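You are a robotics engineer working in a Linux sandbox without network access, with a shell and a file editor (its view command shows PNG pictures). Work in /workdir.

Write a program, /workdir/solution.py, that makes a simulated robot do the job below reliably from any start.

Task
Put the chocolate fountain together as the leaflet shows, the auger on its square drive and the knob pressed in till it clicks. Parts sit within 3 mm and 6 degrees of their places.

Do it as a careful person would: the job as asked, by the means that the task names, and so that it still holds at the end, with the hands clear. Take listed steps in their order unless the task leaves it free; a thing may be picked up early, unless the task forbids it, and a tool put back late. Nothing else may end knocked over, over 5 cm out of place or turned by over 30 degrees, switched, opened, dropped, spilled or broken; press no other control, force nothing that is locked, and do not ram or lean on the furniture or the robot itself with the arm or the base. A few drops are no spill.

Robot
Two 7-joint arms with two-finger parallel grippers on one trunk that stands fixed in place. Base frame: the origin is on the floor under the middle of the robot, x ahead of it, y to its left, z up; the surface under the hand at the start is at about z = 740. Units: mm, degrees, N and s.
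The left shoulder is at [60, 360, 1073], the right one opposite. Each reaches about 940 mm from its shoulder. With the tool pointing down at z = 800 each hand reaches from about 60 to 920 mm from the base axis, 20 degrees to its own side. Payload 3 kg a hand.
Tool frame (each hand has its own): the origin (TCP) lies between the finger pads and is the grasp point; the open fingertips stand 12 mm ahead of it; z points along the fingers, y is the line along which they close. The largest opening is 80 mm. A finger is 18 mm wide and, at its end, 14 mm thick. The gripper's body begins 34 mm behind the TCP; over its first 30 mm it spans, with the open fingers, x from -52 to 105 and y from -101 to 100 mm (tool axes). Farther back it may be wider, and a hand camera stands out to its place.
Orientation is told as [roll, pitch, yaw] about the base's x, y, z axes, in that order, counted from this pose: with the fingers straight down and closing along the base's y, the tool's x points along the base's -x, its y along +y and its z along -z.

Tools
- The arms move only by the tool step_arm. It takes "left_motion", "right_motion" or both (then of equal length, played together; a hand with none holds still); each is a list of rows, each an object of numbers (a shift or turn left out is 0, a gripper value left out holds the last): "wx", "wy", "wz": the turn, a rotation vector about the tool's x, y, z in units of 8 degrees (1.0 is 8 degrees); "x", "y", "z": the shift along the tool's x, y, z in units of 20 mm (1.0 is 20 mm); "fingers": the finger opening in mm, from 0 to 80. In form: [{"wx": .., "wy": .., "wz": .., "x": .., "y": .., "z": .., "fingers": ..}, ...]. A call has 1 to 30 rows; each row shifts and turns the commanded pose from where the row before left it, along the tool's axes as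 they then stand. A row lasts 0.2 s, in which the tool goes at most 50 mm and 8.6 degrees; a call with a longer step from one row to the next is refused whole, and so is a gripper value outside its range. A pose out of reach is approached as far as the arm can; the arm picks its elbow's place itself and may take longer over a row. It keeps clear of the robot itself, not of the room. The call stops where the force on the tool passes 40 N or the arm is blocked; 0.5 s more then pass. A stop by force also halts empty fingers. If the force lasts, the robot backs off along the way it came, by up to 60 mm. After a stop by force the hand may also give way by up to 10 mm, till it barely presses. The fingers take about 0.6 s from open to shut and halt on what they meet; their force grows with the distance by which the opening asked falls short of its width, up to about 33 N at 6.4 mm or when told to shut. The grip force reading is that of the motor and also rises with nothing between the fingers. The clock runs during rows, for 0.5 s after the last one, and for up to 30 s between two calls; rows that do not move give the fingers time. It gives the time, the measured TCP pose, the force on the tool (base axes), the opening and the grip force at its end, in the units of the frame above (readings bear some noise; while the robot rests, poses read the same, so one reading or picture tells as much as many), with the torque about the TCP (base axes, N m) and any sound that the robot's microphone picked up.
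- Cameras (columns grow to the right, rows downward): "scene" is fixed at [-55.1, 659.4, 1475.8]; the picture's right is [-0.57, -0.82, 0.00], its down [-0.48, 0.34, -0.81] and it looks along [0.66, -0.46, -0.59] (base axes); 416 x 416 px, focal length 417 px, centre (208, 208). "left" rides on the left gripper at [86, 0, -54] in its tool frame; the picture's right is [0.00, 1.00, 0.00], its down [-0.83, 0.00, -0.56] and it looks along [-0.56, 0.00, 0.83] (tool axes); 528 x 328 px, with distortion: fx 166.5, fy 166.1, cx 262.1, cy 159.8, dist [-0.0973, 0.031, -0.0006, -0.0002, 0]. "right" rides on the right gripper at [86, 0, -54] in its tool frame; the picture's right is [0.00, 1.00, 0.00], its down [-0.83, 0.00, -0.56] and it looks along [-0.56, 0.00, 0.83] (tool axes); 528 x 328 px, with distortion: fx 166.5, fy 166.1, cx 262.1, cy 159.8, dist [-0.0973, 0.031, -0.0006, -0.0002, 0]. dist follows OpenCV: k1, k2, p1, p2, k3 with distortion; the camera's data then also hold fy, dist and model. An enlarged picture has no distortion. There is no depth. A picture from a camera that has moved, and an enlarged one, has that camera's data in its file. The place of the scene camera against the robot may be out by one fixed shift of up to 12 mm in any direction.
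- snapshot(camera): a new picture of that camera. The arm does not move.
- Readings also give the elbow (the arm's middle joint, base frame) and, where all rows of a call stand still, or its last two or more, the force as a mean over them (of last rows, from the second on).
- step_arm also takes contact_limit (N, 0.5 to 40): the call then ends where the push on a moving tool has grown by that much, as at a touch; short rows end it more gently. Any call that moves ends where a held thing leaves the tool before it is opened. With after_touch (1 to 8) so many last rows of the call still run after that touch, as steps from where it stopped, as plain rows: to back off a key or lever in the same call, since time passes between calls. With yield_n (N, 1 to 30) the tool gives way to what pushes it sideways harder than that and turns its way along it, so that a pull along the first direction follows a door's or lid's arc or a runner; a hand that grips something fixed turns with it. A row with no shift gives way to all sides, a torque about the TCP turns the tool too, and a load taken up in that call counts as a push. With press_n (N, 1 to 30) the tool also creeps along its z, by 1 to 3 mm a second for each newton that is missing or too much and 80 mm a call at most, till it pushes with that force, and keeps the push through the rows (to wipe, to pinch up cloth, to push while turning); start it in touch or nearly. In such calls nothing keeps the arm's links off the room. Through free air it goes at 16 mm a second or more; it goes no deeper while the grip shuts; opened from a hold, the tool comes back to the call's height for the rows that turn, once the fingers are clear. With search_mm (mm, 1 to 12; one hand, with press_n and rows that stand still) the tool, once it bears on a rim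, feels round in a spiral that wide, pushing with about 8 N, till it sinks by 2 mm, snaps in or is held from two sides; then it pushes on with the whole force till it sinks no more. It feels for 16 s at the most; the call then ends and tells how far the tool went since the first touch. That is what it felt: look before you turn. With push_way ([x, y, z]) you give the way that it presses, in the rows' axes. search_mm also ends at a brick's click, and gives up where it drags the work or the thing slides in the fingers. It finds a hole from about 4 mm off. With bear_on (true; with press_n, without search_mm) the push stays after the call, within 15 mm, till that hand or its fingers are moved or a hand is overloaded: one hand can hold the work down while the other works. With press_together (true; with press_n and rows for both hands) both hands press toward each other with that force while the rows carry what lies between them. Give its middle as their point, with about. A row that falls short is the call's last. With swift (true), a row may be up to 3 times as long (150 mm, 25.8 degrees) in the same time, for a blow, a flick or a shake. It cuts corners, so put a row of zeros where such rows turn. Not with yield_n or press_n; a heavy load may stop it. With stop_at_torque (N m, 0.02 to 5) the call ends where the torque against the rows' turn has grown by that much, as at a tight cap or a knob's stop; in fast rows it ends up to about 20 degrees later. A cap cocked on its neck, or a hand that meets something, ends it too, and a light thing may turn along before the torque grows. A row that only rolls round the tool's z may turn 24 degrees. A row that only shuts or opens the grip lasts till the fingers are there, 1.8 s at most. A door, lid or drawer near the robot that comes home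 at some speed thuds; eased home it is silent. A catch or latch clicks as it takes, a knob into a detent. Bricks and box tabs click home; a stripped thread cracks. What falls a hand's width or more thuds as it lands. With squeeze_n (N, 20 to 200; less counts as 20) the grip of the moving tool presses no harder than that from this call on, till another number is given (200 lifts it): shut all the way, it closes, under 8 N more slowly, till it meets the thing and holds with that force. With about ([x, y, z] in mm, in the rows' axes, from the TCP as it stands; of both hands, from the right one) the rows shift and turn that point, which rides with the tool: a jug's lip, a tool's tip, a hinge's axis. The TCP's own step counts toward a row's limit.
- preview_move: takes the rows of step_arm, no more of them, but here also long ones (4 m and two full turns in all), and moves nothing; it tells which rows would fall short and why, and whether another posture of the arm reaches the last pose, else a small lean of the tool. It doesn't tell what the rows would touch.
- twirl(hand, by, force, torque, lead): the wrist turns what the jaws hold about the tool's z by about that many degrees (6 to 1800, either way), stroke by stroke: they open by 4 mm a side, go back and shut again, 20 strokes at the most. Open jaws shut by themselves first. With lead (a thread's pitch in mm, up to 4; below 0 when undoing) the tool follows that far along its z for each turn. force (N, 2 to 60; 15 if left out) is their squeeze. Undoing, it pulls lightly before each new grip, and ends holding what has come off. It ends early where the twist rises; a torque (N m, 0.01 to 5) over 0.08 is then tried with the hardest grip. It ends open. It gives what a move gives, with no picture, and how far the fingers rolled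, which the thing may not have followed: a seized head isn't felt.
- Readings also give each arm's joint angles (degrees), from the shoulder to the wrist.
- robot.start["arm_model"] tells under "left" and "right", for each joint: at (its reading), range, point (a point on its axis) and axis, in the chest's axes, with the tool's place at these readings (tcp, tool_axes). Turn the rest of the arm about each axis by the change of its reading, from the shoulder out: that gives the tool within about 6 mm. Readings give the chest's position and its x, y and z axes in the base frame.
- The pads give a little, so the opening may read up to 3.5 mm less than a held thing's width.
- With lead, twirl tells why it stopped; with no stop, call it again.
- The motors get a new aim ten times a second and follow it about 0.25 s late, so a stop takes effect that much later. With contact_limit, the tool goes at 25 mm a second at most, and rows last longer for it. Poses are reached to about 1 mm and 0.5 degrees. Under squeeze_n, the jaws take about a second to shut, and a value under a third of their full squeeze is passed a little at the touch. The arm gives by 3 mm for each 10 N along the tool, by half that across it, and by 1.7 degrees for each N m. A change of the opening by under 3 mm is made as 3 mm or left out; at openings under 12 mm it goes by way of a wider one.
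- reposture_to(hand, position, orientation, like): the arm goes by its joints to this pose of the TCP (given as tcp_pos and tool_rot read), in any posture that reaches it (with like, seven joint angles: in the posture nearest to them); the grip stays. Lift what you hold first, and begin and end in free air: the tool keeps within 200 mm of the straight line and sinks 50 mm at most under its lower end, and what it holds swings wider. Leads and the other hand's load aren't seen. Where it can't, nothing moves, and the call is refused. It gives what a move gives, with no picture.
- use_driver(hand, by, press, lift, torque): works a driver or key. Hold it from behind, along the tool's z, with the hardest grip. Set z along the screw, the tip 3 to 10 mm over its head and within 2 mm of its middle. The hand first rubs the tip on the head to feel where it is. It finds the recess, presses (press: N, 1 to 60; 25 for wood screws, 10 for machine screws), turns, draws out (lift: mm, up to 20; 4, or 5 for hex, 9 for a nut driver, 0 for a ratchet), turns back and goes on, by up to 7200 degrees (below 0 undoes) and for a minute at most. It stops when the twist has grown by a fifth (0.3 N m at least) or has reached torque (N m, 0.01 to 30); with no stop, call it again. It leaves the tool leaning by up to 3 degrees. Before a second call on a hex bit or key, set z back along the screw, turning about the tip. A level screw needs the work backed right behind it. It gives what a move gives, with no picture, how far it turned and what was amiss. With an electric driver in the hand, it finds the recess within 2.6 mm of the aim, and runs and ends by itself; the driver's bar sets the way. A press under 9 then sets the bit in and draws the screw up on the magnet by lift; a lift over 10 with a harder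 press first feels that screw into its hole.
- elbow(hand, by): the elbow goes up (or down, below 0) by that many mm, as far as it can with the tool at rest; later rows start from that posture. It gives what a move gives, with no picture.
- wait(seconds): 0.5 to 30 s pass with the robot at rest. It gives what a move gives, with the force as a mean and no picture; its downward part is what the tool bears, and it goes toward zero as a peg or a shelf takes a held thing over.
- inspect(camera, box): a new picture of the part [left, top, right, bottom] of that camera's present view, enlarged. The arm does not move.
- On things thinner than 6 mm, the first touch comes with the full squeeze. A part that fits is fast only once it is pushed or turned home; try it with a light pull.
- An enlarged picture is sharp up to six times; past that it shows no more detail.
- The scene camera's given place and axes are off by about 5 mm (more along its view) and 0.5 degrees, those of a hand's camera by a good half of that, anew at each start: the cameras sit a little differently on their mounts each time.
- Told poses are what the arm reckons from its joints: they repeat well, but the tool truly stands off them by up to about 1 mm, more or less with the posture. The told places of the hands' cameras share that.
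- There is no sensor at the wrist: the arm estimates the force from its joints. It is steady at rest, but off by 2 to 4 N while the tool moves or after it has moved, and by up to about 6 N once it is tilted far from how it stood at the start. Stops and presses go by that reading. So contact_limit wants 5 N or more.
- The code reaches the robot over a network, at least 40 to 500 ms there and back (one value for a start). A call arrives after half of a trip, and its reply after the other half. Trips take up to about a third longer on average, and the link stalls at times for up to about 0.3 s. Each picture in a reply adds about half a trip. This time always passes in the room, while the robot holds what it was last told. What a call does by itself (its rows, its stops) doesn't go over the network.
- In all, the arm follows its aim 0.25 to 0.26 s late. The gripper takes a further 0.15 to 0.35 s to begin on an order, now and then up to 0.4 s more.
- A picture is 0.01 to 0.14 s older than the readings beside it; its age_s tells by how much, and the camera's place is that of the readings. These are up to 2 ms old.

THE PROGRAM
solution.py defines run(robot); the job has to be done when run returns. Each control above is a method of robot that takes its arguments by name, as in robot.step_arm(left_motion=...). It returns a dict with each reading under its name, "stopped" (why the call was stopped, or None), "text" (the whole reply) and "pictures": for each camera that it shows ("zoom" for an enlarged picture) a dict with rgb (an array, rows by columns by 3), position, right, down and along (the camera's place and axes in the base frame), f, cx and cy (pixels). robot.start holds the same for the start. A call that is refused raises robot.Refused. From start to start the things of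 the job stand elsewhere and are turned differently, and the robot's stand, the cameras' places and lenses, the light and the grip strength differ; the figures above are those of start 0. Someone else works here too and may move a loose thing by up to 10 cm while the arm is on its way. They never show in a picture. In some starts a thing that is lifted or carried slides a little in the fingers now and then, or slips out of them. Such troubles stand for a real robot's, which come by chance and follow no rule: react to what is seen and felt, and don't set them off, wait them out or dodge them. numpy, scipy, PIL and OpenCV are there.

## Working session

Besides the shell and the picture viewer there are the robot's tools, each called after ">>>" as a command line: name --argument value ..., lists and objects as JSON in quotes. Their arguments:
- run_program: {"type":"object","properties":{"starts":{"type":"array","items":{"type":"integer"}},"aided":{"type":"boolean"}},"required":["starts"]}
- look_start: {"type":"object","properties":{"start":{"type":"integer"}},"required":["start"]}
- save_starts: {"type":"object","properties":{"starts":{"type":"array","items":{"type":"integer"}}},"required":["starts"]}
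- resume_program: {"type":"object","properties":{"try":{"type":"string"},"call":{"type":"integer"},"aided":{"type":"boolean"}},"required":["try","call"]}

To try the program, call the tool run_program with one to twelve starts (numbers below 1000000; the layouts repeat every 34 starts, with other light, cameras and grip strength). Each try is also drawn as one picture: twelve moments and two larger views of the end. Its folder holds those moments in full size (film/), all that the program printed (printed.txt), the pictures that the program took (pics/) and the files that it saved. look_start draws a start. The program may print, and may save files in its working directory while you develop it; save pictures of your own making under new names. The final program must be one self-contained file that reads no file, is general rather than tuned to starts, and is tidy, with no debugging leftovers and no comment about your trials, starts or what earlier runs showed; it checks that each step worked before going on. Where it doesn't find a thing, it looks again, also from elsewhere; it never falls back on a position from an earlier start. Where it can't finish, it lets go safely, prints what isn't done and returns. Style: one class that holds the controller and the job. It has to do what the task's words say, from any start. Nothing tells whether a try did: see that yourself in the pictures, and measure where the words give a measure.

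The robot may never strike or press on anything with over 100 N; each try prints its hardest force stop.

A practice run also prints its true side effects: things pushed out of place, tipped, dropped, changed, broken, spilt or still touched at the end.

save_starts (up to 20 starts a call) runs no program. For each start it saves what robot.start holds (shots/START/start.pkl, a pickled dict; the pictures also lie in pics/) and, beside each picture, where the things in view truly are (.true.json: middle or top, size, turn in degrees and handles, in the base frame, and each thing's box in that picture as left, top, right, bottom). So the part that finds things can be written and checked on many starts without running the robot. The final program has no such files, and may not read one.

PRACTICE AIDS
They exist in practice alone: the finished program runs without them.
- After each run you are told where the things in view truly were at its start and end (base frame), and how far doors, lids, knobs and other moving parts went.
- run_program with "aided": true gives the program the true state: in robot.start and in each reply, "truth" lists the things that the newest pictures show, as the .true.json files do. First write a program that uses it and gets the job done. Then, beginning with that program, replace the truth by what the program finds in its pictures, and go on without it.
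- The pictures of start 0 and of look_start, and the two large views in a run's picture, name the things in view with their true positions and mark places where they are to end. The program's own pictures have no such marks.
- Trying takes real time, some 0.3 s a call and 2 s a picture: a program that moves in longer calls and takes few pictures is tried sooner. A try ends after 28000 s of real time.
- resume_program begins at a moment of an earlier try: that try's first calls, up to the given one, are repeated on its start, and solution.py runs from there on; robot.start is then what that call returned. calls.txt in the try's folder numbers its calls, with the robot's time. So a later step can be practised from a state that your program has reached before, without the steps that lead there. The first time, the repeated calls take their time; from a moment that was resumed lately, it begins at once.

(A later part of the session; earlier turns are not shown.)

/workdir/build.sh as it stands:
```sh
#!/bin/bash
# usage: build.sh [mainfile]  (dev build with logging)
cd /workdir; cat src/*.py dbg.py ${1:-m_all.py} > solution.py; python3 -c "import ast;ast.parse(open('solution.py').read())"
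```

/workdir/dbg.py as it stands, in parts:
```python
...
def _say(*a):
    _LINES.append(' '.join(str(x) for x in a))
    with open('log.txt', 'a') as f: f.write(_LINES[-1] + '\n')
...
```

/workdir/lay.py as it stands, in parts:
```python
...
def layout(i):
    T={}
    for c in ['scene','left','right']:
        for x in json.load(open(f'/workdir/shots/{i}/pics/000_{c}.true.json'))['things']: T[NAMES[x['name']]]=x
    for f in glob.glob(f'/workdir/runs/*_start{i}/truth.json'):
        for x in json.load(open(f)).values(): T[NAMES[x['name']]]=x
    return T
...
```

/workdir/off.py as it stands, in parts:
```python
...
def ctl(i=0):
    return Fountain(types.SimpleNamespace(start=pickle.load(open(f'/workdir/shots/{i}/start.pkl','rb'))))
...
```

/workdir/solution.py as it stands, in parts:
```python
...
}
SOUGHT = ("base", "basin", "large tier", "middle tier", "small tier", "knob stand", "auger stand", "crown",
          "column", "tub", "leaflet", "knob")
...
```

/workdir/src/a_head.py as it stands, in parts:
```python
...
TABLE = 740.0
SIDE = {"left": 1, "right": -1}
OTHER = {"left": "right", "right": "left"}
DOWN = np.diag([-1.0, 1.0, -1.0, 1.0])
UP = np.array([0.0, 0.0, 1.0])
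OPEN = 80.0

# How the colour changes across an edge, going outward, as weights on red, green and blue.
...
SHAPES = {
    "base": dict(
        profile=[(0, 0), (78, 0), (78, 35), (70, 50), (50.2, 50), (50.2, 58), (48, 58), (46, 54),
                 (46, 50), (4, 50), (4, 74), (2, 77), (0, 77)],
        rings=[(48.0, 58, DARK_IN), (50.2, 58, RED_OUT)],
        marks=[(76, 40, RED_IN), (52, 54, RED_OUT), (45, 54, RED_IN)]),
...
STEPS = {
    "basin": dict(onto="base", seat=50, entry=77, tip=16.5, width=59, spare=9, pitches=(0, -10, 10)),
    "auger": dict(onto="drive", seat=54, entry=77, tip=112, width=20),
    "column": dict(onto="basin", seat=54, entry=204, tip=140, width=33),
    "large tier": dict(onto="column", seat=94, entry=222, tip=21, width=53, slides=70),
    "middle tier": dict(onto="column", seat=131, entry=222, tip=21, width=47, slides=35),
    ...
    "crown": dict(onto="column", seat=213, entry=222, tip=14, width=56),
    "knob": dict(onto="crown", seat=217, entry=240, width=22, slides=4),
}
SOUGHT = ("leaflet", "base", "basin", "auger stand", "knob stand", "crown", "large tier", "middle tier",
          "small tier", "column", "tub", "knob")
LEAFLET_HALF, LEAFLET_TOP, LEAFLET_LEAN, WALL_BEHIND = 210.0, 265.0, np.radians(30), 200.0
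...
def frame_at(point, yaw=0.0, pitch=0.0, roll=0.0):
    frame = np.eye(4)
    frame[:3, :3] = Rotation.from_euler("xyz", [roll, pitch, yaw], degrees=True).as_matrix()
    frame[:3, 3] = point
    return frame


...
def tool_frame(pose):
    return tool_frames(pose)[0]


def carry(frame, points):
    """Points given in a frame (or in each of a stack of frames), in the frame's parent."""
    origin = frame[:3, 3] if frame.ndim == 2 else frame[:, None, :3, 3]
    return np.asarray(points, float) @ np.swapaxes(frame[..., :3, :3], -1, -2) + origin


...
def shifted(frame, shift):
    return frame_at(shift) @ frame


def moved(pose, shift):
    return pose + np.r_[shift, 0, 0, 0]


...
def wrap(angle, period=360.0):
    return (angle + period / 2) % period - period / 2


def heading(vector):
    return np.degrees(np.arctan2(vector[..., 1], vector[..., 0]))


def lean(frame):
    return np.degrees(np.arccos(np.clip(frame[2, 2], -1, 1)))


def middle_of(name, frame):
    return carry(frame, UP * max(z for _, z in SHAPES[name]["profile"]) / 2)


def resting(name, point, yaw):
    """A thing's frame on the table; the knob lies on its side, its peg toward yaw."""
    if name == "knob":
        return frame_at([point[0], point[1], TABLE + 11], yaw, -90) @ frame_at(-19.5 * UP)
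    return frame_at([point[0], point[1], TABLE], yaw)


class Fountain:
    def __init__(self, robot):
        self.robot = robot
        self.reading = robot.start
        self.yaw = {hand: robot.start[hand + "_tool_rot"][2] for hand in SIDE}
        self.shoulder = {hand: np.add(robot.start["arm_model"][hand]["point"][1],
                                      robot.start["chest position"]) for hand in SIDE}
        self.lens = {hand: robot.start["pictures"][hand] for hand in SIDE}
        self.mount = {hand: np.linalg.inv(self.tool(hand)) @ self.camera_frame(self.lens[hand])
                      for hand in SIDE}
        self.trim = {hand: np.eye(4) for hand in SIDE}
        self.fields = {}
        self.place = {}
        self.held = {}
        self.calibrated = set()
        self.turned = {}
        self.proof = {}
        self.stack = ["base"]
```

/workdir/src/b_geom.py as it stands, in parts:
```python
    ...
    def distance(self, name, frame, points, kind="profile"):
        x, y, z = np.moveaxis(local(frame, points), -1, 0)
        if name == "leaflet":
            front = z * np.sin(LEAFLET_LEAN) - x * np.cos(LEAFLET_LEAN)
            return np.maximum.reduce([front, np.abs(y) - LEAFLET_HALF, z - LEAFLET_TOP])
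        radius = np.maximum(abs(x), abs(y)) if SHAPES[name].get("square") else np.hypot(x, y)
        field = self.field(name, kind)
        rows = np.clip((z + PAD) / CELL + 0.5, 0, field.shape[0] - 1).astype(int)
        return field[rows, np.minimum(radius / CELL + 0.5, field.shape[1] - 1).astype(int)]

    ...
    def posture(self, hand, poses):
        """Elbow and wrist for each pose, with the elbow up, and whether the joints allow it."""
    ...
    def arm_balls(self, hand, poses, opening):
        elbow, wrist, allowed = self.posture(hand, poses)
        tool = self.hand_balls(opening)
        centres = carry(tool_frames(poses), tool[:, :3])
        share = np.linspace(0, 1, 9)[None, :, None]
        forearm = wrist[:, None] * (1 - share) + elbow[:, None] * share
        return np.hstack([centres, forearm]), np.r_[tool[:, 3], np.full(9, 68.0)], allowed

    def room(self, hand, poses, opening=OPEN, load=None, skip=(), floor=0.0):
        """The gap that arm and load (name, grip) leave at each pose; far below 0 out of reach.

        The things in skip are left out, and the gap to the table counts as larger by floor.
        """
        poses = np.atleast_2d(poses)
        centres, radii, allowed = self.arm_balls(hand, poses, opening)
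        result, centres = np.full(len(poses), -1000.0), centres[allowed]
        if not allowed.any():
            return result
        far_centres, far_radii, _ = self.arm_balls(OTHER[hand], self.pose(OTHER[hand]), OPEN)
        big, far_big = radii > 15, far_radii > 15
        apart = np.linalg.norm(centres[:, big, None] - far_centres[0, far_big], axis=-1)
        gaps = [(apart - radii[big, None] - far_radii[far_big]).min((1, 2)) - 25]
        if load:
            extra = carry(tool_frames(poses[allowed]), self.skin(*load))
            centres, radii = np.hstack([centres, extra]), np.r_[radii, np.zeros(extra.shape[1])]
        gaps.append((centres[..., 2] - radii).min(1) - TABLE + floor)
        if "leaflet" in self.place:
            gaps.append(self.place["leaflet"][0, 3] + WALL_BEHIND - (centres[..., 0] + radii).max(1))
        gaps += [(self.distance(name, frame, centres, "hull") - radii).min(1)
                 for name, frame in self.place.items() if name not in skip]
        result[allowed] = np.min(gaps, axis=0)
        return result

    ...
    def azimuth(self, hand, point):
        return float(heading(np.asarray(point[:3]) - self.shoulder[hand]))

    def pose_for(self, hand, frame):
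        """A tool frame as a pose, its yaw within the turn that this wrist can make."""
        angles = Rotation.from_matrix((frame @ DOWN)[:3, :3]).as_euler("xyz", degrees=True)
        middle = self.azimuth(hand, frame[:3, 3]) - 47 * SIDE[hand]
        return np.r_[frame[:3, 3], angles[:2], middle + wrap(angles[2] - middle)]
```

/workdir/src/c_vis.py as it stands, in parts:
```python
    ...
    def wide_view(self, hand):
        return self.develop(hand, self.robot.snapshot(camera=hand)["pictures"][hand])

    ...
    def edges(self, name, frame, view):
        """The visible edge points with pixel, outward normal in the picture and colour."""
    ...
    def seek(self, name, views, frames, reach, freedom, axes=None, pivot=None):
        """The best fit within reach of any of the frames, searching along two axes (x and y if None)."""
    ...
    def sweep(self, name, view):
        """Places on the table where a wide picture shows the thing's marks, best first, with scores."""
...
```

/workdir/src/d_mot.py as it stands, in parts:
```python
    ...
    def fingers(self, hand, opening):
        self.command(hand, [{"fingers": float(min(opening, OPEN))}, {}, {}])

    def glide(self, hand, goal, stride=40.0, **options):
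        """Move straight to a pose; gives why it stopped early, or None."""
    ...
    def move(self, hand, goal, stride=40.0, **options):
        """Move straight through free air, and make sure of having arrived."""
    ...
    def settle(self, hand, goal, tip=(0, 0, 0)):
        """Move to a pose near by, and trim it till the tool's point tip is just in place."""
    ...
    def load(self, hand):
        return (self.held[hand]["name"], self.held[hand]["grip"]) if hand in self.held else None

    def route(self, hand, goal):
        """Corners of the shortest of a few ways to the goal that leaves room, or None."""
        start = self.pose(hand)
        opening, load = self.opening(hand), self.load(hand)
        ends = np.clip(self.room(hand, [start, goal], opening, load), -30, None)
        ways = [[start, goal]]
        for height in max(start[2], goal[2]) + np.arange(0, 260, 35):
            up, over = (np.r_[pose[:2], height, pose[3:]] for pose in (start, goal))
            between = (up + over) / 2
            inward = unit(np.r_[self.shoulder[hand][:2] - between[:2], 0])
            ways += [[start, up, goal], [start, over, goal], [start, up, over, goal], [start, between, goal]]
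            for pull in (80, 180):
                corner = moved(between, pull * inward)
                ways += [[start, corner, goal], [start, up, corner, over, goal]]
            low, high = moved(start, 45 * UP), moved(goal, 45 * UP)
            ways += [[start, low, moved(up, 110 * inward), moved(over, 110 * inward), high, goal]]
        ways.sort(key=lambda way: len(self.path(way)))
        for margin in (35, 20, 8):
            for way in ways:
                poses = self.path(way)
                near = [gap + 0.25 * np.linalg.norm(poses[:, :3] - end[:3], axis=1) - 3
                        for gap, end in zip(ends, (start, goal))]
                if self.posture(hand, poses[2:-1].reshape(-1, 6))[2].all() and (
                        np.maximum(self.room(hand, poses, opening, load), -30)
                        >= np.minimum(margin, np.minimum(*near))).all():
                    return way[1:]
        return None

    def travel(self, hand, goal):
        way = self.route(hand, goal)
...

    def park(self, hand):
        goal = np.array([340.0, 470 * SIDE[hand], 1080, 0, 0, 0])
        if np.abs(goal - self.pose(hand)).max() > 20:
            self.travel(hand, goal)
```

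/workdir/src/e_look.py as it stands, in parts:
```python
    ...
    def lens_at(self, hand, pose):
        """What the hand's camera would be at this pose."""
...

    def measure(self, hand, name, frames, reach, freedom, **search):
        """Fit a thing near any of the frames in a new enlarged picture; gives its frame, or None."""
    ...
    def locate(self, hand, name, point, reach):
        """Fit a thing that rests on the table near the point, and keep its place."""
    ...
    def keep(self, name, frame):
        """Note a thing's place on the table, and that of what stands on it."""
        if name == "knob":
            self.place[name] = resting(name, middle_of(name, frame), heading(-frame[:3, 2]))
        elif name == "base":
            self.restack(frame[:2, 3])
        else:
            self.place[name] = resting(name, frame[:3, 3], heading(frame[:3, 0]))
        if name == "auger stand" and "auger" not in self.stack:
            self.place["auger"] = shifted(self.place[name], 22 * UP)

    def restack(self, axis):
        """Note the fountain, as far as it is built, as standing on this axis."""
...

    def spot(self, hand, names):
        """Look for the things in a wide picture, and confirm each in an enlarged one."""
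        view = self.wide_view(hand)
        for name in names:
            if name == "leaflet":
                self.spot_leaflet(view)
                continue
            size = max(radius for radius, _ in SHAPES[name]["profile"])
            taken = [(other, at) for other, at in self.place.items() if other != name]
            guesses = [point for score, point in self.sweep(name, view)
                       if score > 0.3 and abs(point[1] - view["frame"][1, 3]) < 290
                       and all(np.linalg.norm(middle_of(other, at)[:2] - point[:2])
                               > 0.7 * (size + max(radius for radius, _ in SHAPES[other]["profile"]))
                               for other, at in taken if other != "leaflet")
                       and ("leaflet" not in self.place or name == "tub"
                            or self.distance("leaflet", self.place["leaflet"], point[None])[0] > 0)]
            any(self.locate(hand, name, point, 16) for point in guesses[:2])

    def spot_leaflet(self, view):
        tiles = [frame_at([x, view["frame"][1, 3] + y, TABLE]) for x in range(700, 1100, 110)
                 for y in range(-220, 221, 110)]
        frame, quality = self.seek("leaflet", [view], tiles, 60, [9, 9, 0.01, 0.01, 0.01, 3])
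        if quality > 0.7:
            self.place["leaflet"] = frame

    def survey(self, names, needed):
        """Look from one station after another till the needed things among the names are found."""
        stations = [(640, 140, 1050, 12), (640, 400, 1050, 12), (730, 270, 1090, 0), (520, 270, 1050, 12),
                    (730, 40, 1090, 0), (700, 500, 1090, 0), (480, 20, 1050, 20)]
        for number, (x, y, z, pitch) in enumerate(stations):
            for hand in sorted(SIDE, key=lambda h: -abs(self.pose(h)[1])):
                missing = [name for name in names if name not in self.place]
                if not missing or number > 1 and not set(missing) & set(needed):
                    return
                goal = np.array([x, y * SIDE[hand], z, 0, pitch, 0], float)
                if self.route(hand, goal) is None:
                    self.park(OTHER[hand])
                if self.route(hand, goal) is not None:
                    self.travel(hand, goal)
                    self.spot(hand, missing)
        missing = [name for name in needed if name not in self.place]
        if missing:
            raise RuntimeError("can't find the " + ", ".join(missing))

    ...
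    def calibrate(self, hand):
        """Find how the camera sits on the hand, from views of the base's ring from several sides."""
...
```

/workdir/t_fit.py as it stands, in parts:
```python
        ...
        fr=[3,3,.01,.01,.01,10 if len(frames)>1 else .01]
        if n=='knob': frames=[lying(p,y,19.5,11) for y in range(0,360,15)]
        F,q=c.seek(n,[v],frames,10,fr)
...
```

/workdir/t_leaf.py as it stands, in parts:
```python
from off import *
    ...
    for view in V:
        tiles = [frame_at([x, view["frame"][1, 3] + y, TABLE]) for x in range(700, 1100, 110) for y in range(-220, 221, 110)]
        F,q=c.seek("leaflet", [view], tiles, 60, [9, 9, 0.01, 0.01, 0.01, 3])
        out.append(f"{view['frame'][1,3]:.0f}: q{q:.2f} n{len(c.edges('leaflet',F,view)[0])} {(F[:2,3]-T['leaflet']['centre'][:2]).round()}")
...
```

View /tmp/m.png

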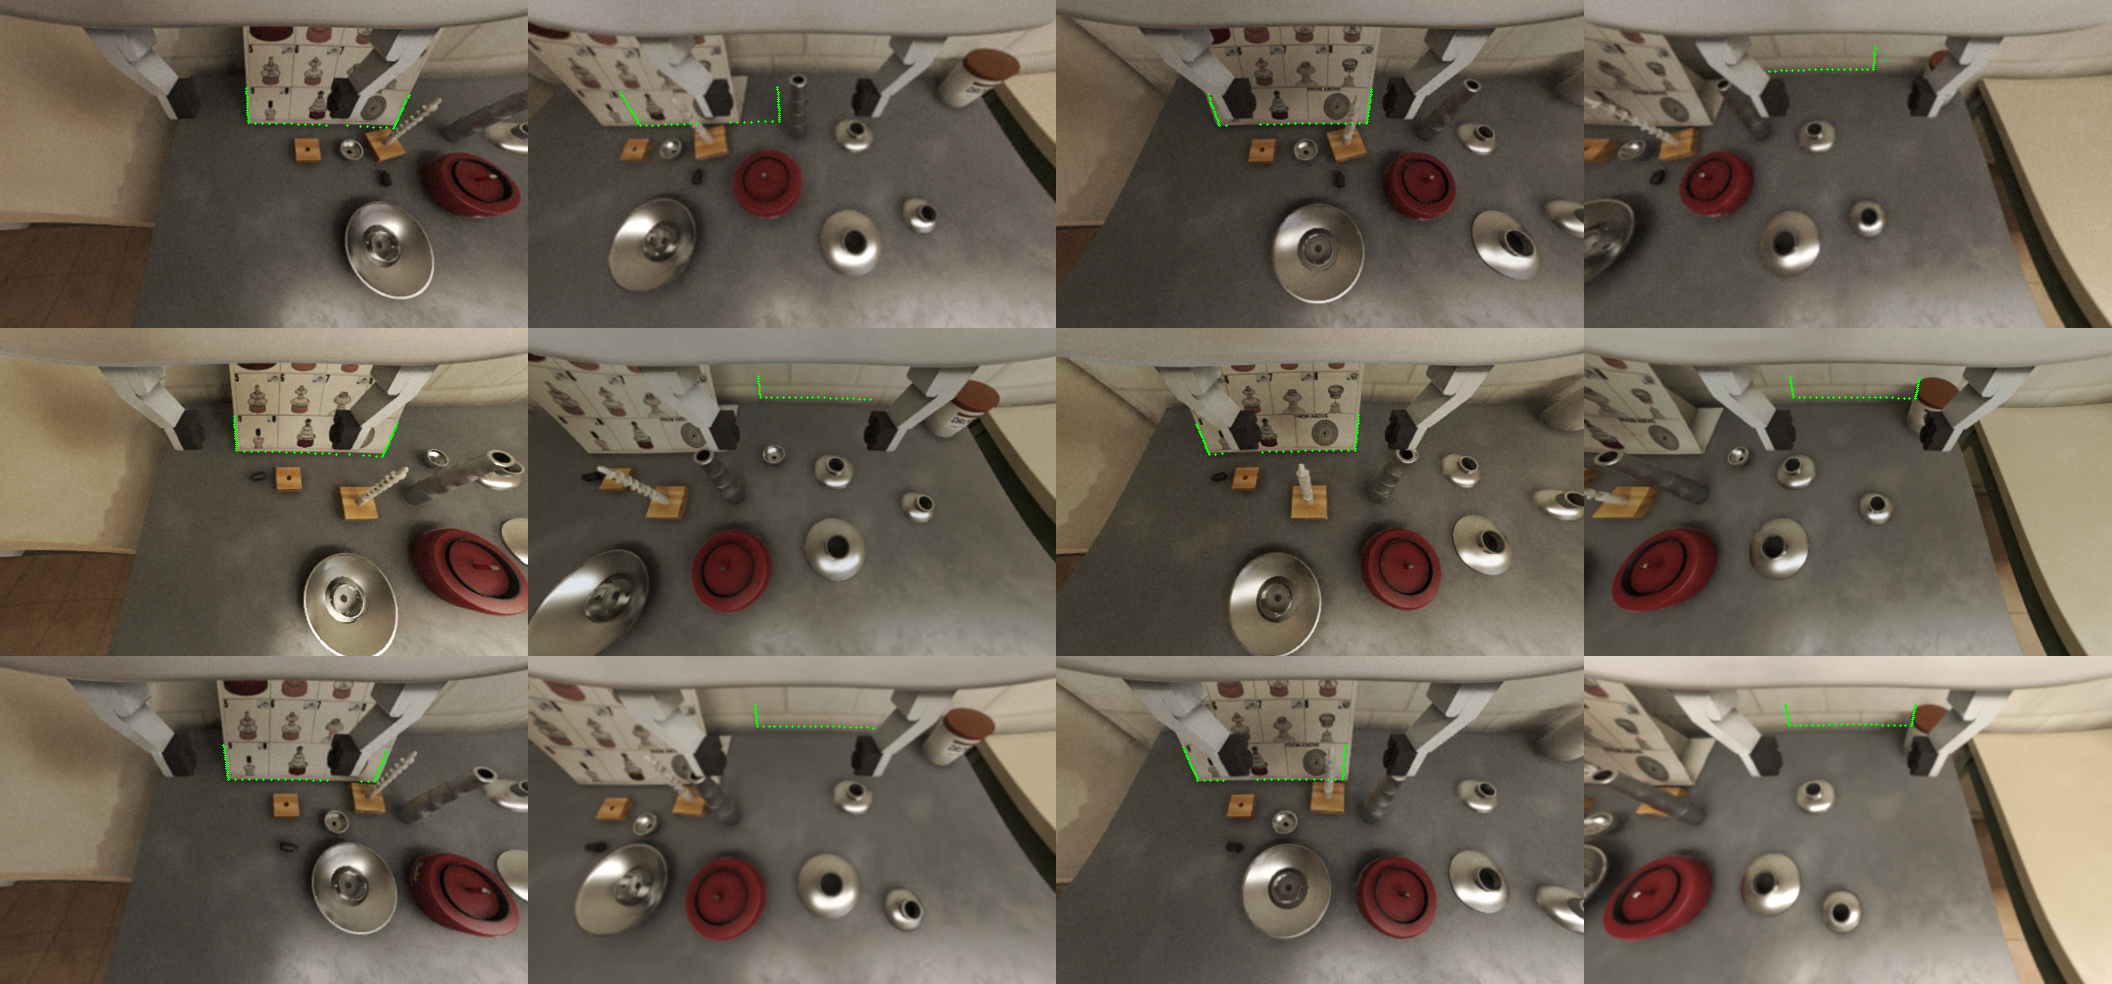

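```bash
cd /workdir; python3 - <<'E'
s=open('src/e_look.py').read()
a=s.index('    def spot_leaflet'); b=s.index('    def survey')
s=s[:a]+'''    def spot_leaflet(self, view):
        """Keep the best match so far of the leaflet's foot and sides, within the arms' reach."""
        tiles = [frame_at([x, view["frame"][1, 3] + y, TABLE]) for x in range(740, 1000, 105)
                 for y in range(-210, 211, 105)]
        frame, quality = self.seek("leaflet", [view], tiles, 55, [9, 9, 5, 0.01, 0.01, 3])
        if quality > self.leaflet_match:
            self.place["leaflet"] = resting("leaflet", frame[:3, 3], heading(frame[:3, 0]))
            self.leaflet_match = quality

'''+s[b:]
a=s.index('    def spot(self'); b=s.index('    def spot_leaflet')
s=s[:a]+'''    def vacant(self, name, point):
        """Whether the thing could stand at the point without being inside another."""
        for other, frame in self.place.items():
            if other == "leaflet":
                if self.distance(other, frame, point[None])[0] < 0:
                    return False
            elif other != name and (np.linalg.norm((middle_of(other, frame) - point)[:2])
                                    < 0.7 * (radius_of(name) + radius_of(other))):
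                return False
        return True

    def spot(self, hand, names):
        """Look for the things in a wide picture, and confirm each in an enlarged one."""
        view = self.wide_view(hand)
        if not self.calibrated:
            self.spot_leaflet(view)
        for name in names:
            guesses = [point for score, point in self.sweep(name, view)
                       if score > 0.3 and abs(point[1] - view["frame"][1, 3]) < 290 and self.vacant(name, point)]
            any(self.locate(hand, name, point, 16) for point in guesses[:2])

'''+s[b:]
s=s.replace('''                if not missing or number > 1 and not set(missing) & set(needed):''','''                if not set(missing) & set(needed) and (self.calibrated or number > 1):''')
open('src/e_look.py','w').write(s)
s=open('src/a_head.py').read()
s=s.replace('SOUGHT = ("leaflet", "base"','SOUGHT = ("base"')
s=s.replace("        self.turned = {}\n","        self.leaflet_match = 0.5\n        self.turned = {}\n")
s=s.replace('''def middle_of(''','''def radius_of(name):
    return max(radius for radius, _ in SHAPES[name]["profile"])


def middle_of(''')
open('src/a_head.py','w').write(s)
s=open('src/b_geom.py').read()
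s=s.replace("np.abs(y) - LEAFLET_HALF,","np.abs(y) - LEAFLET_HALF - 10,")
open('src/b_geom.py','w').write(s)
E
sed -i 's/range(700, 1100, 110) for y in range(-220, 221, 110)/range(740, 1000, 105) for y in range(-210, 211, 105)/; s/60, \[9, 9, 0.01/55, [9, 9, 5/' t_leaf.py; python3 t_leaf.py
sed -i "s/lying(p,y,19.5,11)/resting('knob',p,y)/" t_fit.py; python3 t_fit.py | grep -E "stand|knob|auger"
cat > src/f_plan.py <<'E'
    # ---- planning a grip ----

    def grips(self, name, pitch, final):
        """Tool frames that take the thing at this pitch, each with the width between the fingers."""
        frame = self.place[name]
        depth = 6 * np.cos(np.radians(pitch)) + 9 * abs(np.sin(np.radians(pitch)))
        if name != "knob":
            point = carry(frame, (STEPS[name]["tip"] + depth) * UP)
            choices = [(point, yaw, STEPS[name]["width"]) for yaw in range(-180, 180, 15)]
        else:
            head = heading(frame[:3, 2])
            choices = [(KNOB_HOLD, head, 22)] if final else [
                (along, head + turn, width) for along, width, turns in ((24, 22, (0, 180)), (19.5, 39, (90, 270)))
                for turn in turns]
            choices = [(np.r_[carry(frame, along * UP)[:2], TABLE + 2 + depth], yaw, width)
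                       for along, yaw, width in choices]
        return [(frame_at(point, yaw, pitch) @ DOWN @ frame_at(-6 * UP), width) for point, yaw, width in choices]

    def best_pick(self, hand, name, pitch, final=True):
        """The roomiest way for this hand to take the thing at this pitch, or None."""
        best, spare = None, STEPS[name].get("spare", 18)
        for tool, width in self.grips(name, pitch, final):
            pose = self.pose_for(hand, tool)
            poses = np.array([moved(pose, height * UP) for height in (0, 12, 25, 45, LOOK)])
            gap = self.room(hand, poses, min(width + spare, OPEN), skip=(name,), floor=20).min()
            merit = min(gap, 22) - 0.25 * abs(pitch) - self.strain(hand, pose)
            if gap > 3 and (best is None or merit > best["merit"]):
                best = dict(name=name, hand=hand, pose=pose, width=width, merit=merit,
                            opening=min(width + spare, OPEN), grip=np.linalg.inv(tool) @ self.place[name])
        return best

    def strain(self, hand, pose):
        """A cost for a stretched arm and a twisted wrist."""
        span = np.linalg.norm(self.posture(hand, pose)[1][0] - self.shoulder[hand])
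        return 0.2 * max(span - 660, 0) + 0.03 * abs(pose[5] - self.azimuth(hand, pose))

    def best_put(self, hand, name, grip, width):
        """The best yaw in which to put the part on, with the height over its seat where it is let go."""
        step, best = STEPS[name], None
        heights = np.r_[0:12:2, 12:step["entry"] - step["seat"] + HOVER + 8:4.0]
        yaws = self.turned["base"] + np.arange(0, 360, 90) if name == "auger" else range(0, 360, 15)
        for yaw in yaws:
            pose = self.pose_for(hand, self.seat(name, yaw) @ np.linalg.inv(grip))
            gaps = self.room(hand, np.array([moved(pose, height * UP) for height in heights]), width + RELEASE)
            gaps = np.minimum.accumulate(gaps[::-1])[::-1]
            low = int(np.argmax(gaps > 1.5))
            if gaps[low] > 1.5 and heights[low] <= step.get("slides", 0):
                around = self.room(hand, moved(pose, heights[low] * UP), OPEN, skip=self.stack)[0]
                merit = min(around, 25) - self.strain(hand, moved(pose, heights[-1] * UP)) - SLIDE_COST * heights[low]
                if best is None or merit > best["merit"]:
                    best = dict(yaw=yaw, slide=heights[low], merit=merit)
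        return best

    def seat(self, name, yaw):
        return frame_at([*self.place["base"][:2, 3], TABLE + STEPS[name]["seat"]], yaw)

    def plan(self, name):
        """The best grip that serves both to take the part and to put it on, or None."""
        plans = []
        for hand, pitch in itertools.product(SIDE, STEPS[name].get("pitches", PITCHES)):
            with self.other_parked(hand):
                pick = self.best_pick(hand, name, pitch)
                put = pick and self.best_put(hand, name, pick["grip"], pick["width"])
            if put:
                plans.append(dict(pick, merit=pick["merit"] + put["merit"], slide=put["slide"], yaw=put["yaw"]))
        return max(plans, key=lambda plan: plan["merit"], default=None)

E
python3 - <<'E'
s=open('/workdir/src/f_plan.py').read()
s=s.replace('''            with self.other_parked(hand):
                pick = self.best_pick(hand, name, pitch)
                put = pick and self.best_put(hand, name, pick["grip"], pick["width"])
''','''            pick = self.best_pick(hand, name, pitch)
            put = pick and self.best_put(hand, name, pick["grip"], pick["width"])
''')
open('/workdir/src/f_plan.py','w').write(s)
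s=open('/workdir/src/b_geom.py').read()
a=s.index('        far_centres, far_radii'); b=s.index('        if load:')
s=s[:a]+'''        far_centres, far_radii, _ = self.arm_balls(OTHER[hand], PARK[OTHER[hand]] if far is None else far, OPEN)
        big, far_big = radii > 15, far_radii > 15
        apart = np.linalg.norm(centres[:, big, None] - far_centres[0, far_big], axis=-1)
        gaps = [(apart - radii[big, None] - far_radii[far_big]).min((1, 2)) - 25]
'''+s[b:]
s=s.replace("skip=(), floor=0.0):","skip=(), floor=0.0, far=None):")
s=s.replace('''        The things in skip are left out, and the gap to the table counts as larger by floor.
''','''        The things in skip are left out, and the gap to the table counts as larger by floor.
        The other hand is at the pose far, or else parked.
''')
open('/workdir/src/b_geom.py','w').write(s)
s=open('/workdir/src/d_mot.py').read()
s=s.replace('''        opening, load = self.opening(hand), self.load(hand)
        ends = np.clip(self.room(hand, [start, goal], opening, load), -30, None)
''','''
        def gaps(poses):
            return np.maximum(self.room(hand, poses, self.opening(hand), self.load(hand),
                                        far=self.pose(OTHER[hand])), -30)

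        ends = gaps([start, goal])
''').replace('''(
                        np.maximum(self.room(hand, poses, opening, load), -30)
                        >= np.minimum(margin, np.minimum(*near))).all():''','''(
                        gaps(poses) >= np.minimum(margin, np.minimum(*near))).all():''')
s=s.replace('''        goal = np.array([340.0, 470 * SIDE[hand], 1080, 0, 0, 0])
        if np.abs(goal - self.pose(hand)).max() > 20:
            self.travel(hand, goal)''','''        if np.abs(PARK[hand] - self.pose(hand)).max() > 20:
            self.travel(hand, PARK[hand])''')
open('/workdir/src/d_mot.py','w').write(s)
s=open('/workdir/src/a_head.py').read()
s=s.replace('''OPEN = 80.0
''','''PARK = {hand: np.array([340.0, 470 * side, 1080, 0, 0, 0]) for hand, side in SIDE.items()}
OPEN = 80.0
RELEASE = 10.0  # how much wider than a part the fingers open to let it go
LOOK = 65.0  # height over a grip from which the thing is measured
HOVER = 22.0  # height over the fountain at which a part is lined up
KNOB_HOLD = 33.0  # where along the knob the fingers take it
SLIDE_COST = 0.0
PITCHES = (0, -12, -24, -34, 15)
''')
s=s.replace("width=22, slides=4)","width=22, slides=4, pitches=(45, 55))")
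open('/workdir/src/a_head.py','w').write(s)
E
cat > t_plan.py <<'E'
from off import *
import sys
def setup(i):
    c=ctl(i); T=layout(i); c.turned['base']=T['base']['yaw']
    for n,t in T.items():
        if n=='auger': continue
        ce=np.array(t['centre'],float)
        if n=='leaflet': c.place[n]=resting(n,ce-[96,0,0],0)
        else: c.keep(n,resting(n,ce,t['yaw']))
    if 'leaflet' not in c.place: c.place['leaflet']=resting('leaflet',[855,300],0)
    return c
if __name__=='__main__':
  for i in range(25):
    c=setup(i); out=[]; t=time.time()
    for n in STEPS:
        if n not in c.place: out.append(n+' ?'); c.stack.append(n); c.restack(c.place['base'][:2,3]); continue
        p=c.plan(n)
        out.append(f"{n[:3]} {p['hand'][0]}{p['pose'][4]:.0f}/{p['pose'][5]:.0f} m{p['merit']:.0f}"+(f" s{p['slide']:.0f}" if p['slide'] else '') if p else n[:3]+' NONE')
        c.stack.append(n); c.restack(c.place['base'][:2,3])
    print(i,' | '.join(out),'%.0fs'%(time.time()-t))
E
python3 t_plan.py
```

```text
1 [949.0, 183.0] 400: q0.96 n49 [-98.   4.] | -130: q0.39 n49 [ -97. -190.] | 149: q0.62 n38 [-95.  22.] | -379: q0.40 n33 [ -66. -514.]
2 [944.0, 308.0] 400: q1.00 n54 [-99.   5.] | -131: q0.42 n53 [ -96. -185.] | 150: q0.98 n53 [-100.    4.] | -379: q0.00 n27 [ -81. -738.]
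3 [951.0, 234.0] 401: q1.00 n50 [-98.   4.] | -130: q0.36 n50 [ -89. -113.] | 150: q0.98 n49 [-99.   3.] | -381: q0.28 n54 [-181. -368.]
4 [954.0, 220.0] 400: q0.94 n50 [-96.  -0.] | -130: q0.43 n49 [ -92. -111.] | 150: q0.95 n41 [-96.  -1.] | -380: q0.27 n49 [ -92. -366.]
5 [954.0, 270.0] 401: q0.98 n49 [-99.  -1.] | -130: q0.31 n49 [ -97. -204.] | 150: q0.98 n48 [-98.  -2.] | -381: q0.33 n33 [ -58. -703.]
6 [1004.0, 220.0] 401: q0.96 n45 [-96.   1.] | -130: q0.26 n54 [-228. -225.] | 149: q0.80 n32 [-98.  -1.] | -380: q0.26 n47 [ -85. -358.]
7 [954.0, 320.0] 400: q0.94 n48 [-97.   6.] | -130: q0.37 n49 [ -90. -193.] | 149: q0.96 n50 [-100.    5.] | -380: q0.16 n51 [-202. -745.]
8 [947.0, 284.0] 400: q0.98 n50 [-99.   8.] | -130: q0.36 n47 [-179. -402.] | 150: q0.94 n50 [-100.    7.] | -380: q0.27 n51 [-106. -602.]
9 [954.0, 370.0] 401: q0.57 n31 [ 53. -88.] | -130: q0.39 n49 [ -97. -265.] | 150: q0.94 n50 [-101.    1.] | -380: q0.00 n27 [-109. -699.]
10 [954.0, 220.0] 401: q1.00 n49 [-96.   4.] | -131: q0.39 n49 [ -94. -108.] | 150: q0.98 n46 [-97.   3.] | -380: q0.26 n53 [-107. -391.]
11 [954.0, 370.0] 400: q0.57 n31 [ 52. -92.] | -129: q0.36 n50 [ -96. -235.] | 149: q0.84 n50 [-96.  -1.] | -379: q0.33 n33 [ -64. -703.]
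12 [945.0, 434.0] 401: q0.57 n24 [-96.   2.] | -130: q0.21 n53 [ -95. -365.] | 149: q0.50 n52 [-97. -59.] | -381: q0.28 n31 [  14. -995.]
knob stand 27 q 0.79 [0.75 0.72] yaw 0.3 -90.0 0.38s
auger 30 q 0.59 [5.25 1.04] yaw 0.0 -83.0 0.03s
auger 31 q 0.51 [5.25 1.3 ] yaw -0.0 -83.0 0.03s
auger 33 q 0.51 [4.62 0.7 ] yaw -0.0 -83.0 0.03s
knob 24 q 0.61 [-0.31  0.69] yaw -163.1 -163.0 0.82s
auger stand 30 q 0.88 [-1.26  1.06] yaw 6.8 -83.0 0.14s
auger stand 33 q 0.45 [-1.18  1.31] yaw 6.9 -83.0 0.26s
{'name': 'crown knob', 'centre': [748.0, 486.0, 751.0], 'size': [22.0, 22.0, 39.0], 'yaw': -163.0, 'tilt': 90, 'foot_top_z': [740.0, 762.0], 'box': [501, 153, 530, 169]}
0 bas l0/0 m47 | aug l0/-15 m47 | col r-12/15 m44 | lar r0/30 m47 s64 | mid r0/0 m47 s28 | sma r0/-0 m47 | cro r-12/15 m37 | kno NONE 5s
1 bas r0/45 m47 | aug l-12/-30 m44 | col r-12/15 m44 | lar l-12/-60 m44 s64 | mid r-34/0 m30 s32 | sma r0/-15 m47 | cro l-12/-15 m44 | kno NONE 5s
2 bas l0/-15 m47 | aug l0/-15 m46 | col r-34/15 m35 | lar r0/-15 m46 s64 | mid r-12/15 m41 s28 | sma r0/0 m47 | cro l0/0 m47 | kno NONE 5s
3 bas r0/45 m47 | aug l-12/-15 m44 | col r-12/15 m43 | lar r0/15 m47 s64 | mid r-12/-0 m44 s28 | sma r0/-0 m47 | cro l-12/-45 m43 | kno NONE 5s
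4 bas l0/-15 m47 | aug l0/-15 m47 | col r-12/0 m44 | lar r0/15 m47 s64 | mid r-24/15 m34 s32 | sma r0/-15 m47 | cro r-12/30 m41 | kno NONE 5s
5 bas l0/-15 m47 | aug l0/-15 m46 | col l0/-30 m47 | lar r0/15 m47 s64 | mid r0/15 m46 s28 | sma r0/0 m47 | cro r-24/15 m38 | kno NONE 6s
6 bas r0/45 m45 | aug l-34/-30 m36 | col r0/15 m46 | lar r0/30 m47 s64 | mid r-24/0 m40 s28 | sma r0/0 m47 | cro l-12/-45 m39 | kno NONE 5s
7 bas l0/-15 m47 | aug l0/-15 m44 | col r0/15 m44 | lar l0/-45 m47 s64 | mid r0/15 m44 s28 | sma r-34/15 m28 | cro l0/-30 m44 | kno NONE 5s
8 bas l0/-15 m47 | aug l0/15 m42 | col l0/-30 m44 | lar r0/30 m47 s64 | mid r0/0 m45 s28 | sma r0/0 m47 | cro l0/-15 m47 | kno l45/84 m26 s2 6s
9 bas l0/0 m47 | aug l0/-15 m47 | col r0/15 m47 | lar r0/30 m47 s64 | mid r-12/30 m42 s28 | sma r0/0 m47 | cro l-12/-30 m42 | kno NONE 6s
10 bas l0/-15 m47 | aug l0/-15 m44 | col r0/15 m44 | lar r0/0 m47 s64 | mid r-24/0 m39 s28 | sma r0/-15 m47 | cro l-12/-45 m43 | kno NONE 5s
11 bas l10/0 m44 | aug l0/-15 m47 | col l0/-15 m47 | lar r-12/30 m44 s64 | mid r-24/15 m34 s28 | sma l0/-45 m47 | cro l0/-15 m47 | kno NONE 5s
12 bas l10/15 m44 | aug l0/-15 m47 | col NONE | lar l0/-30 m47 s64 | mid l-12/0 m38 s28 | sma l-12/-45 m44 | cro l15/60 m36 | kno NONE 5s
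13 bas l0/-15 m47 | aug l-12/-30 m43 | col r-34/15 m38 | lar r0/15 m47 s64 | mid r-24/0 m35 s28 | sma r0/-15 m47 | cro l0/0 m47 | kno r45/127 m11 s2 4s
14 bas l0/-15 m47 | aug l0/-15 m44 | col r0/15 m47 | lar r0/15 m47 s64 | mid r-24/15 m35 s28 | sma r0/0 m47 | cro r-12/135 m31 | kno NONE 5s
15 bas l0/-15 m47 | aug l0/-15 m46 | col r-34/15 m36 | lar r0/45 m46 s64 | mid r0/0 m47 s28 | sma r0/-15 m47 | cro r-12/120 m32 | kno l45/-116 m22 s2 5s
16 bas l0/0 m47 | aug l0/0 m46 | col l0/-15 m47 | lar r0/30 m47 s64 | mid r-34/15 m32 s24 | sma l0/-60 m47 | cro NONE | kno NONE 5s
17 bas l0/0 m47 | auger ? | col l-34/-15 m34 | lar l0/-45 m47 s64 | mid r-24/15 m37 s28 | sma r0/15 m47 | cro r-12/15 m35 | kno NONE 4s
18 bas l0/-15 m47 | aug l0/-15 m43 | col r0/15 m47 | lar r0/15 m47 s64 | mid r0/-0 m45 s28 | sma r0/0 m47 | cro l-12/-45 m40 | kno NONE 6s
19 bas r0/60 m46 | aug l-12/-15 m44 | col r0/15 m46 | lar r0/30 m47 s64 | mid r-34/-0 m30 s24 | sma r0/0 m47 | cro l0/0 m47 | kno l45/69 m24 s2 5s
20 bas r0/45 m47 | aug l-12/-15 m44 | col r-12/0 m42 | lar r0/15 m47 s64 | mid r-24/15 m36 s32 | sma r0/-15 m47 | cro r-12/30 m42 | kno NONE 5s
21 bas l0/-0 m47 | aug l0/-15 m47 | col r-34/15 m35 | lar r0/15 m47 s64 | mid r0/15 m47 s28 | sma r0/-0 m47 | cro r-24/30 m18 | kno NONE 4s
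22 bas l0/0 m47 | aug l-12/-15 m43 | col r0/15 m47 | lar l0/-60 m47 s64 | mid r-34/0 m30 s24 | sma r0/-15 m47 | cro l0/-75 m45 | kno NONE 5s
23 bas r0/45 m47 | auger ? | col r0/0 m47 | lar r0/30 m46 s64 | mid r-24/15 m35 s28 | sma r0/-15 m47 | cro l-24/-15 m41 | kno NONE 4s
24 bas l0/-0 m47 | aug l0/-15 m47 | col r-12/30 m41 | lar r0/15 m47 s64 | mid NONE | sma r0/15 m47 | cro l0/-60 m45 | kno NONE 5s
```

```bash
cd /workdir; cat > src/g_job.py <<'E'
    # ---- taking a part ----

    def find_again(self, hand, name):
        """Look for a thing that is not where it was: first from here, then from the stations."""
        self.place.pop(name, None)
        if name == "auger stand" and "auger" not in self.stack:
            self.place.pop("auger", None)
        self.spot(hand, [name])
        if name not in self.place:
            self.survey([name], [name])

    def approach(self, name, planner):
        """Bring a hand over the part and measure it from there; gives the plan, or None if there is none."""
        ground = "auger stand" if name == "auger" else name
        for _ in range(5):
            plan = planner(name)
            if plan is None:
                return None
            hand, before = plan["hand"], self.place[name]
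            self.park(OTHER[hand])
            self.travel(hand, moved(plan["pose"], LOOK * UP))
            if not self.locate(hand, ground, middle_of(ground, self.place[ground]), 10):
                self.find_again(hand, ground)
                continue
            tool = self.place[name] @ np.linalg.inv(before) @ tool_frame(plan["pose"])
            pose = self.pose_for(hand, tool)
            if np.linalg.norm(pose[:3] - plan["pose"][:3]) < 5 and abs(pose[5] - plan["pose"][5]) < 12:
                return dict(plan, pose=pose)
        raise RuntimeError(f"can't get a steady view of the {name}")

    def pick(self, plan):
        name, hand, pose = plan["name"], plan["hand"], plan["pose"]
        self.fingers(hand, plan["opening"])
        self.settle(hand, moved(pose, 35 * UP))
        self.move(hand, pose, 5.0, contact_limit=8)
        self.settle(hand, pose)
        self.fingers(hand, 0)
        if abs(self.opening(hand) + 1 - plan["width"]) > 4:
            self.fingers(hand, plan["opening"])
            raise RuntimeError(f"the fingers missed the {name}")
        grip = np.linalg.inv(self.tool(hand)) @ self.place.pop(name)
        grip = shifted(grip, [0, -middle_of(name, grip)[1], 0])
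        self.held[hand] = dict(name=name, grip=grip, width=self.opening(hand))
        self.move(hand, moved(self.pose(hand), 40 * UP), 8.0)

    def regard(self, hand):
        """Measure how the part lies in the fingers."""
        name, grip = self.load(hand)
        tool = self.tool(hand)
        frames = [tool @ frame_at([0, 0, 6], 0, swing) @ frame_at([0, 0, -6]) @ grip for swing in range(-12, 13, 3)]
        frame = self.measure(hand, name, frames, 6, [2, 0.3, 2, 0.7, 4, 0.01], axes=tool[:3, :3].T[::2], pivot=tool)
        if frame is None:
            raise RuntimeError(f"can't make out the {name} in the fingers")
        self.held[hand]["grip"] = np.linalg.inv(tool) @ frame

    # ---- putting it on ----

    def aim_frame(self, name):
        return self.place["base" if name == "drive" else name]

    def peek(self, hand, name, hover):
        """Measure the fountain's axis by one of its parts, from where the load doesn't hide it."""
        frame = self.aim_frame(name)
        shifts = [(0, 0, up) for up in (0, 25)] + [
            (reach * np.cos(turn), reach * np.sin(turn), up) for reach in (35, 70, 110, 160) for up in (0, 25)
            for turn in np.radians(hover[5] + np.arange(0, 360, 45))]
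        poses = np.array([moved(hover, shift) for shift in shifts])
        gaps = self.room(hand, poses, self.opening(hand), self.load(hand))
        seen = np.array([len(self.edges(name, frame, self.lens_at(hand, pose))[0]) if gap > 12 else 0
                         for pose, gap in zip(poses, gaps)])
        merit = seen / max(seen.max(), 1) - np.linalg.norm(shifts, axis=1) / 400 - (seen == 0)
        self.travel(hand, poses[int(np.argmax(merit))])
        turns = range(-8, 9, 4) if name == "drive" else [0]
        frames = [frame @ frame_at([0, 0, 0], turn) for turn in turns]
        frame = self.measure(hand, name, frames, 7, [3, 3, 0.3, 0.01, 0.01, 5 if name == "drive" else 0.01])
        if frame is None:
            raise RuntimeError(f"can't make out the {name}")
        if name == "drive":
            self.turned["base"] = heading(frame[:3, 0])
        self.restack(frame[:2, 3])

    def seated_pose(self, hand, near):
        """The pose that holds the load upright on its seat, turned as little as can be from the pose near."""
        name, grip = self.load(hand)
        yaw = heading((tool_frame(near) @ grip)[:3, 0])
        if name == "auger":
            yaw += wrap(self.turned["base"] - yaw, 90)
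        return self.pose_for(hand, self.seat(name, yaw) @ np.linalg.inv(grip))

    def height(self, hand):
        """How far the load's foot is over its seat."""
        name, grip = self.load(hand)
        return (self.tool(hand) @ grip)[2, 3] - TABLE - STEPS[name]["seat"]

    def put(self, hand):
        name, width = self.held[hand]["name"], self.held[hand]["width"]
        step = STEPS[name]
        rise = step["entry"] - step["seat"]
        self.regard(hand)
        grip = self.held[hand]["grip"]
        put = self.best_put(hand, name, grip, width)
        if put is None:
            raise RuntimeError(f"the {name} can't be put on as it is held")
        goal = self.pose_for(hand, self.seat(name, put["yaw"]) @ np.linalg.inv(grip))
        self.peek(hand, step["onto"], moved(goal, (rise + HOVER) * UP))
        self.travel(hand, moved(self.seated_pose(hand, goal), (rise + HOVER) * UP))
        self.regard(hand)
        goal = self.seated_pose(hand, goal)
        self.settle(hand, moved(goal, (rise + 6) * UP), self.held[hand]["grip"][:3, 3])
        low = put["slide"] if put["slide"] else -3
        stopped = self.glide(hand, moved(self.pose(hand), (low - self.height(hand)) * UP), 3.0, contact_limit=7)
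        if self.height(hand) > put["slide"] + 3:
            raise RuntimeError(f"the {name} caught {self.height(hand):.0f} mm over its seat")
        self.turned[name] = heading((self.tool(hand) @ self.held.pop(hand)["grip"])[:3, 0])
        self.fingers(hand, width + RELEASE + 2)
        self.stack.append(name)
        self.restack(self.place["base"][:2, 3])
        self.rise(hand, 45)
        self.fingers(hand, OPEN)
        self.check(hand, name)

    def check(self, hand, name):
        """See that the part sits home."""
        seat = self.place[name]
        frame = self.measure(hand, name, [seat], 4, [2, 2, 3, 2, 2, 0.01])
        if frame is None or np.linalg.norm(frame[:3, 3] - seat[:3, 3]) > 2.5 or lean(frame) > 4:
            print(f"the {name} is not seated")

    def find_drive(self, hand):
        base = self.place["base"]
        frame = self.measure(hand, "drive", [frame_at(base[:3, 3], yaw) for yaw in SHAPES["drive"]["turns"]], 2,
                             [1, 1, 0.3, 0.01, 0.01, 5])
        if frame is None:
            raise RuntimeError("can't make out the drive")
        self.turned["base"] = heading(frame[:3, 0])

E
python3 - <<'E'
s=open('/workdir/src/e_look.py').read()
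s=s.replace('''        else:
            self.place[name] = resting(name, frame[:3, 3], heading(frame[:3, 0]))
''','''        else:
            last = heading(self.place.get(name, frame)[:3, 0])
            self.place[name] = resting(name, frame[:3, 3], last + wrap(heading(frame[:3, 0]) - last, 90))
''').replace("(self.calibrated or number > 1)","(self.calibrated or number > (1 if self.leaflet_match > 0.75 else 3))")
open('/workdir/src/e_look.py','w').write(s)
E
cat > m2.py <<'E'
def _main(c):
    c.survey(SOUGHT, [n for n in SOUGHT if n not in ('tub',)])
    for h in ('right','left'):
        c.calibrate(h); _say('trim', c.trim[h][:3,3], Rotation.from_matrix(c.trim[h][:3,:3]).as_rotvec(degrees=True).round(2).tolist())
    c.find_drive('left')
    for n in list(STEPS)[:-1]:
        p=c.approach(n,c.plan); _say('PLAN',n,p['hand'],p['pose'],p['slide'])
        c.pick(p); c.put(p['hand'])
E
./build.sh m2.py
```

```text
(no output)
```

>>> run_program --starts '[0]' --aided true

```text
start 0: the program ran to its end; ended at 132 s after 100 calls; force stops 0; side effects: cf auger is still touched; picture: runs/011_start0/film.png
truly, at the start (base frame, mm): fountain base middle [611.0, 76.0, 778.0], turned -92.0 degrees; fountain basin middle [594.0, 356.0, 757.0], turned 166.0 degrees; auger middle [789.0, 203.0, 837.0], turned -83.0 degrees; fountain column middle [779.0, -116.0, 824.0], turned -67.0 degrees; large fountain tier middle [477.0, -110.0, 756.0], turned 92.0 degrees; middle fountain tier middle [765.0, -271.0, 756.0], turned -149.0 degrees; small fountain tier middle [562.0, -349.0, 756.0], turned 20.0 degrees; fountain crown middle [791.0, -1.0, 753.0], turned 52.0 degrees; crown knob middle [748.0, 486.0, 751.0], turned -163.0 degrees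; auger stand middle [789.0, 203.0, 761.0], turned -83.0 degrees; knob stand middle [765.0, 395.0, 750.0], turned -90.0 degrees
truly, at the end (base frame, mm): fountain base middle [611.0, 76.0, 778.0], turned -92.0 degrees; fountain basin middle [612.0, 76.0, 807.0], turned 138.0 degrees; auger middle [611.0, 76.0, 869.0], turned -92.0 degrees; fountain column middle [779.0, -116.0, 824.0], turned -67.0 degrees; large fountain tier middle [477.0, -110.0, 756.0], turned 92.0 degrees; middle fountain tier middle [765.0, -271.0, 756.0], turned -149.0 degrees; small fountain tier middle [562.0, -349.0, 756.0], turned 20.0 degrees; fountain crown middle [791.0, -1.0, 753.0], turned 52.0 degrees; crown knob middle [748.0, 486.0, 751.0], turned -163.0 degrees; auger stand middle [789.0, 203.0, 761.0], turned -83.0 degrees; knob stand middle [765.0, 395.0, 750.0], turned -90.0 degrees; leaflet middle [947.0, 359.0, 873.0], turned -90.0 degrees
Traceback (most recent call last):
  File "solution.py", line 1071, in run
    try: _main(c)
         ~~~~~^^^
  File "solution.py", line 1083, in _main
    c.pick(p); c.put(p['hand'])
               ~~~~~^^^^^^^^^^^
  File "solution.py", line 1049, in g
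    try: return f(self, *a, **k)
                ~^^^^^^^^^^^^^^^
  File "solution.py", line 997, in put
    raise RuntimeError(f"the {name} caught {self.height(hand):.0f} mm over its seat")
RuntimeError: the auger caught 4 mm over its seat

clock 132 calls 100 cpu 9 !! put the auger caught 4 mm over its seat
```

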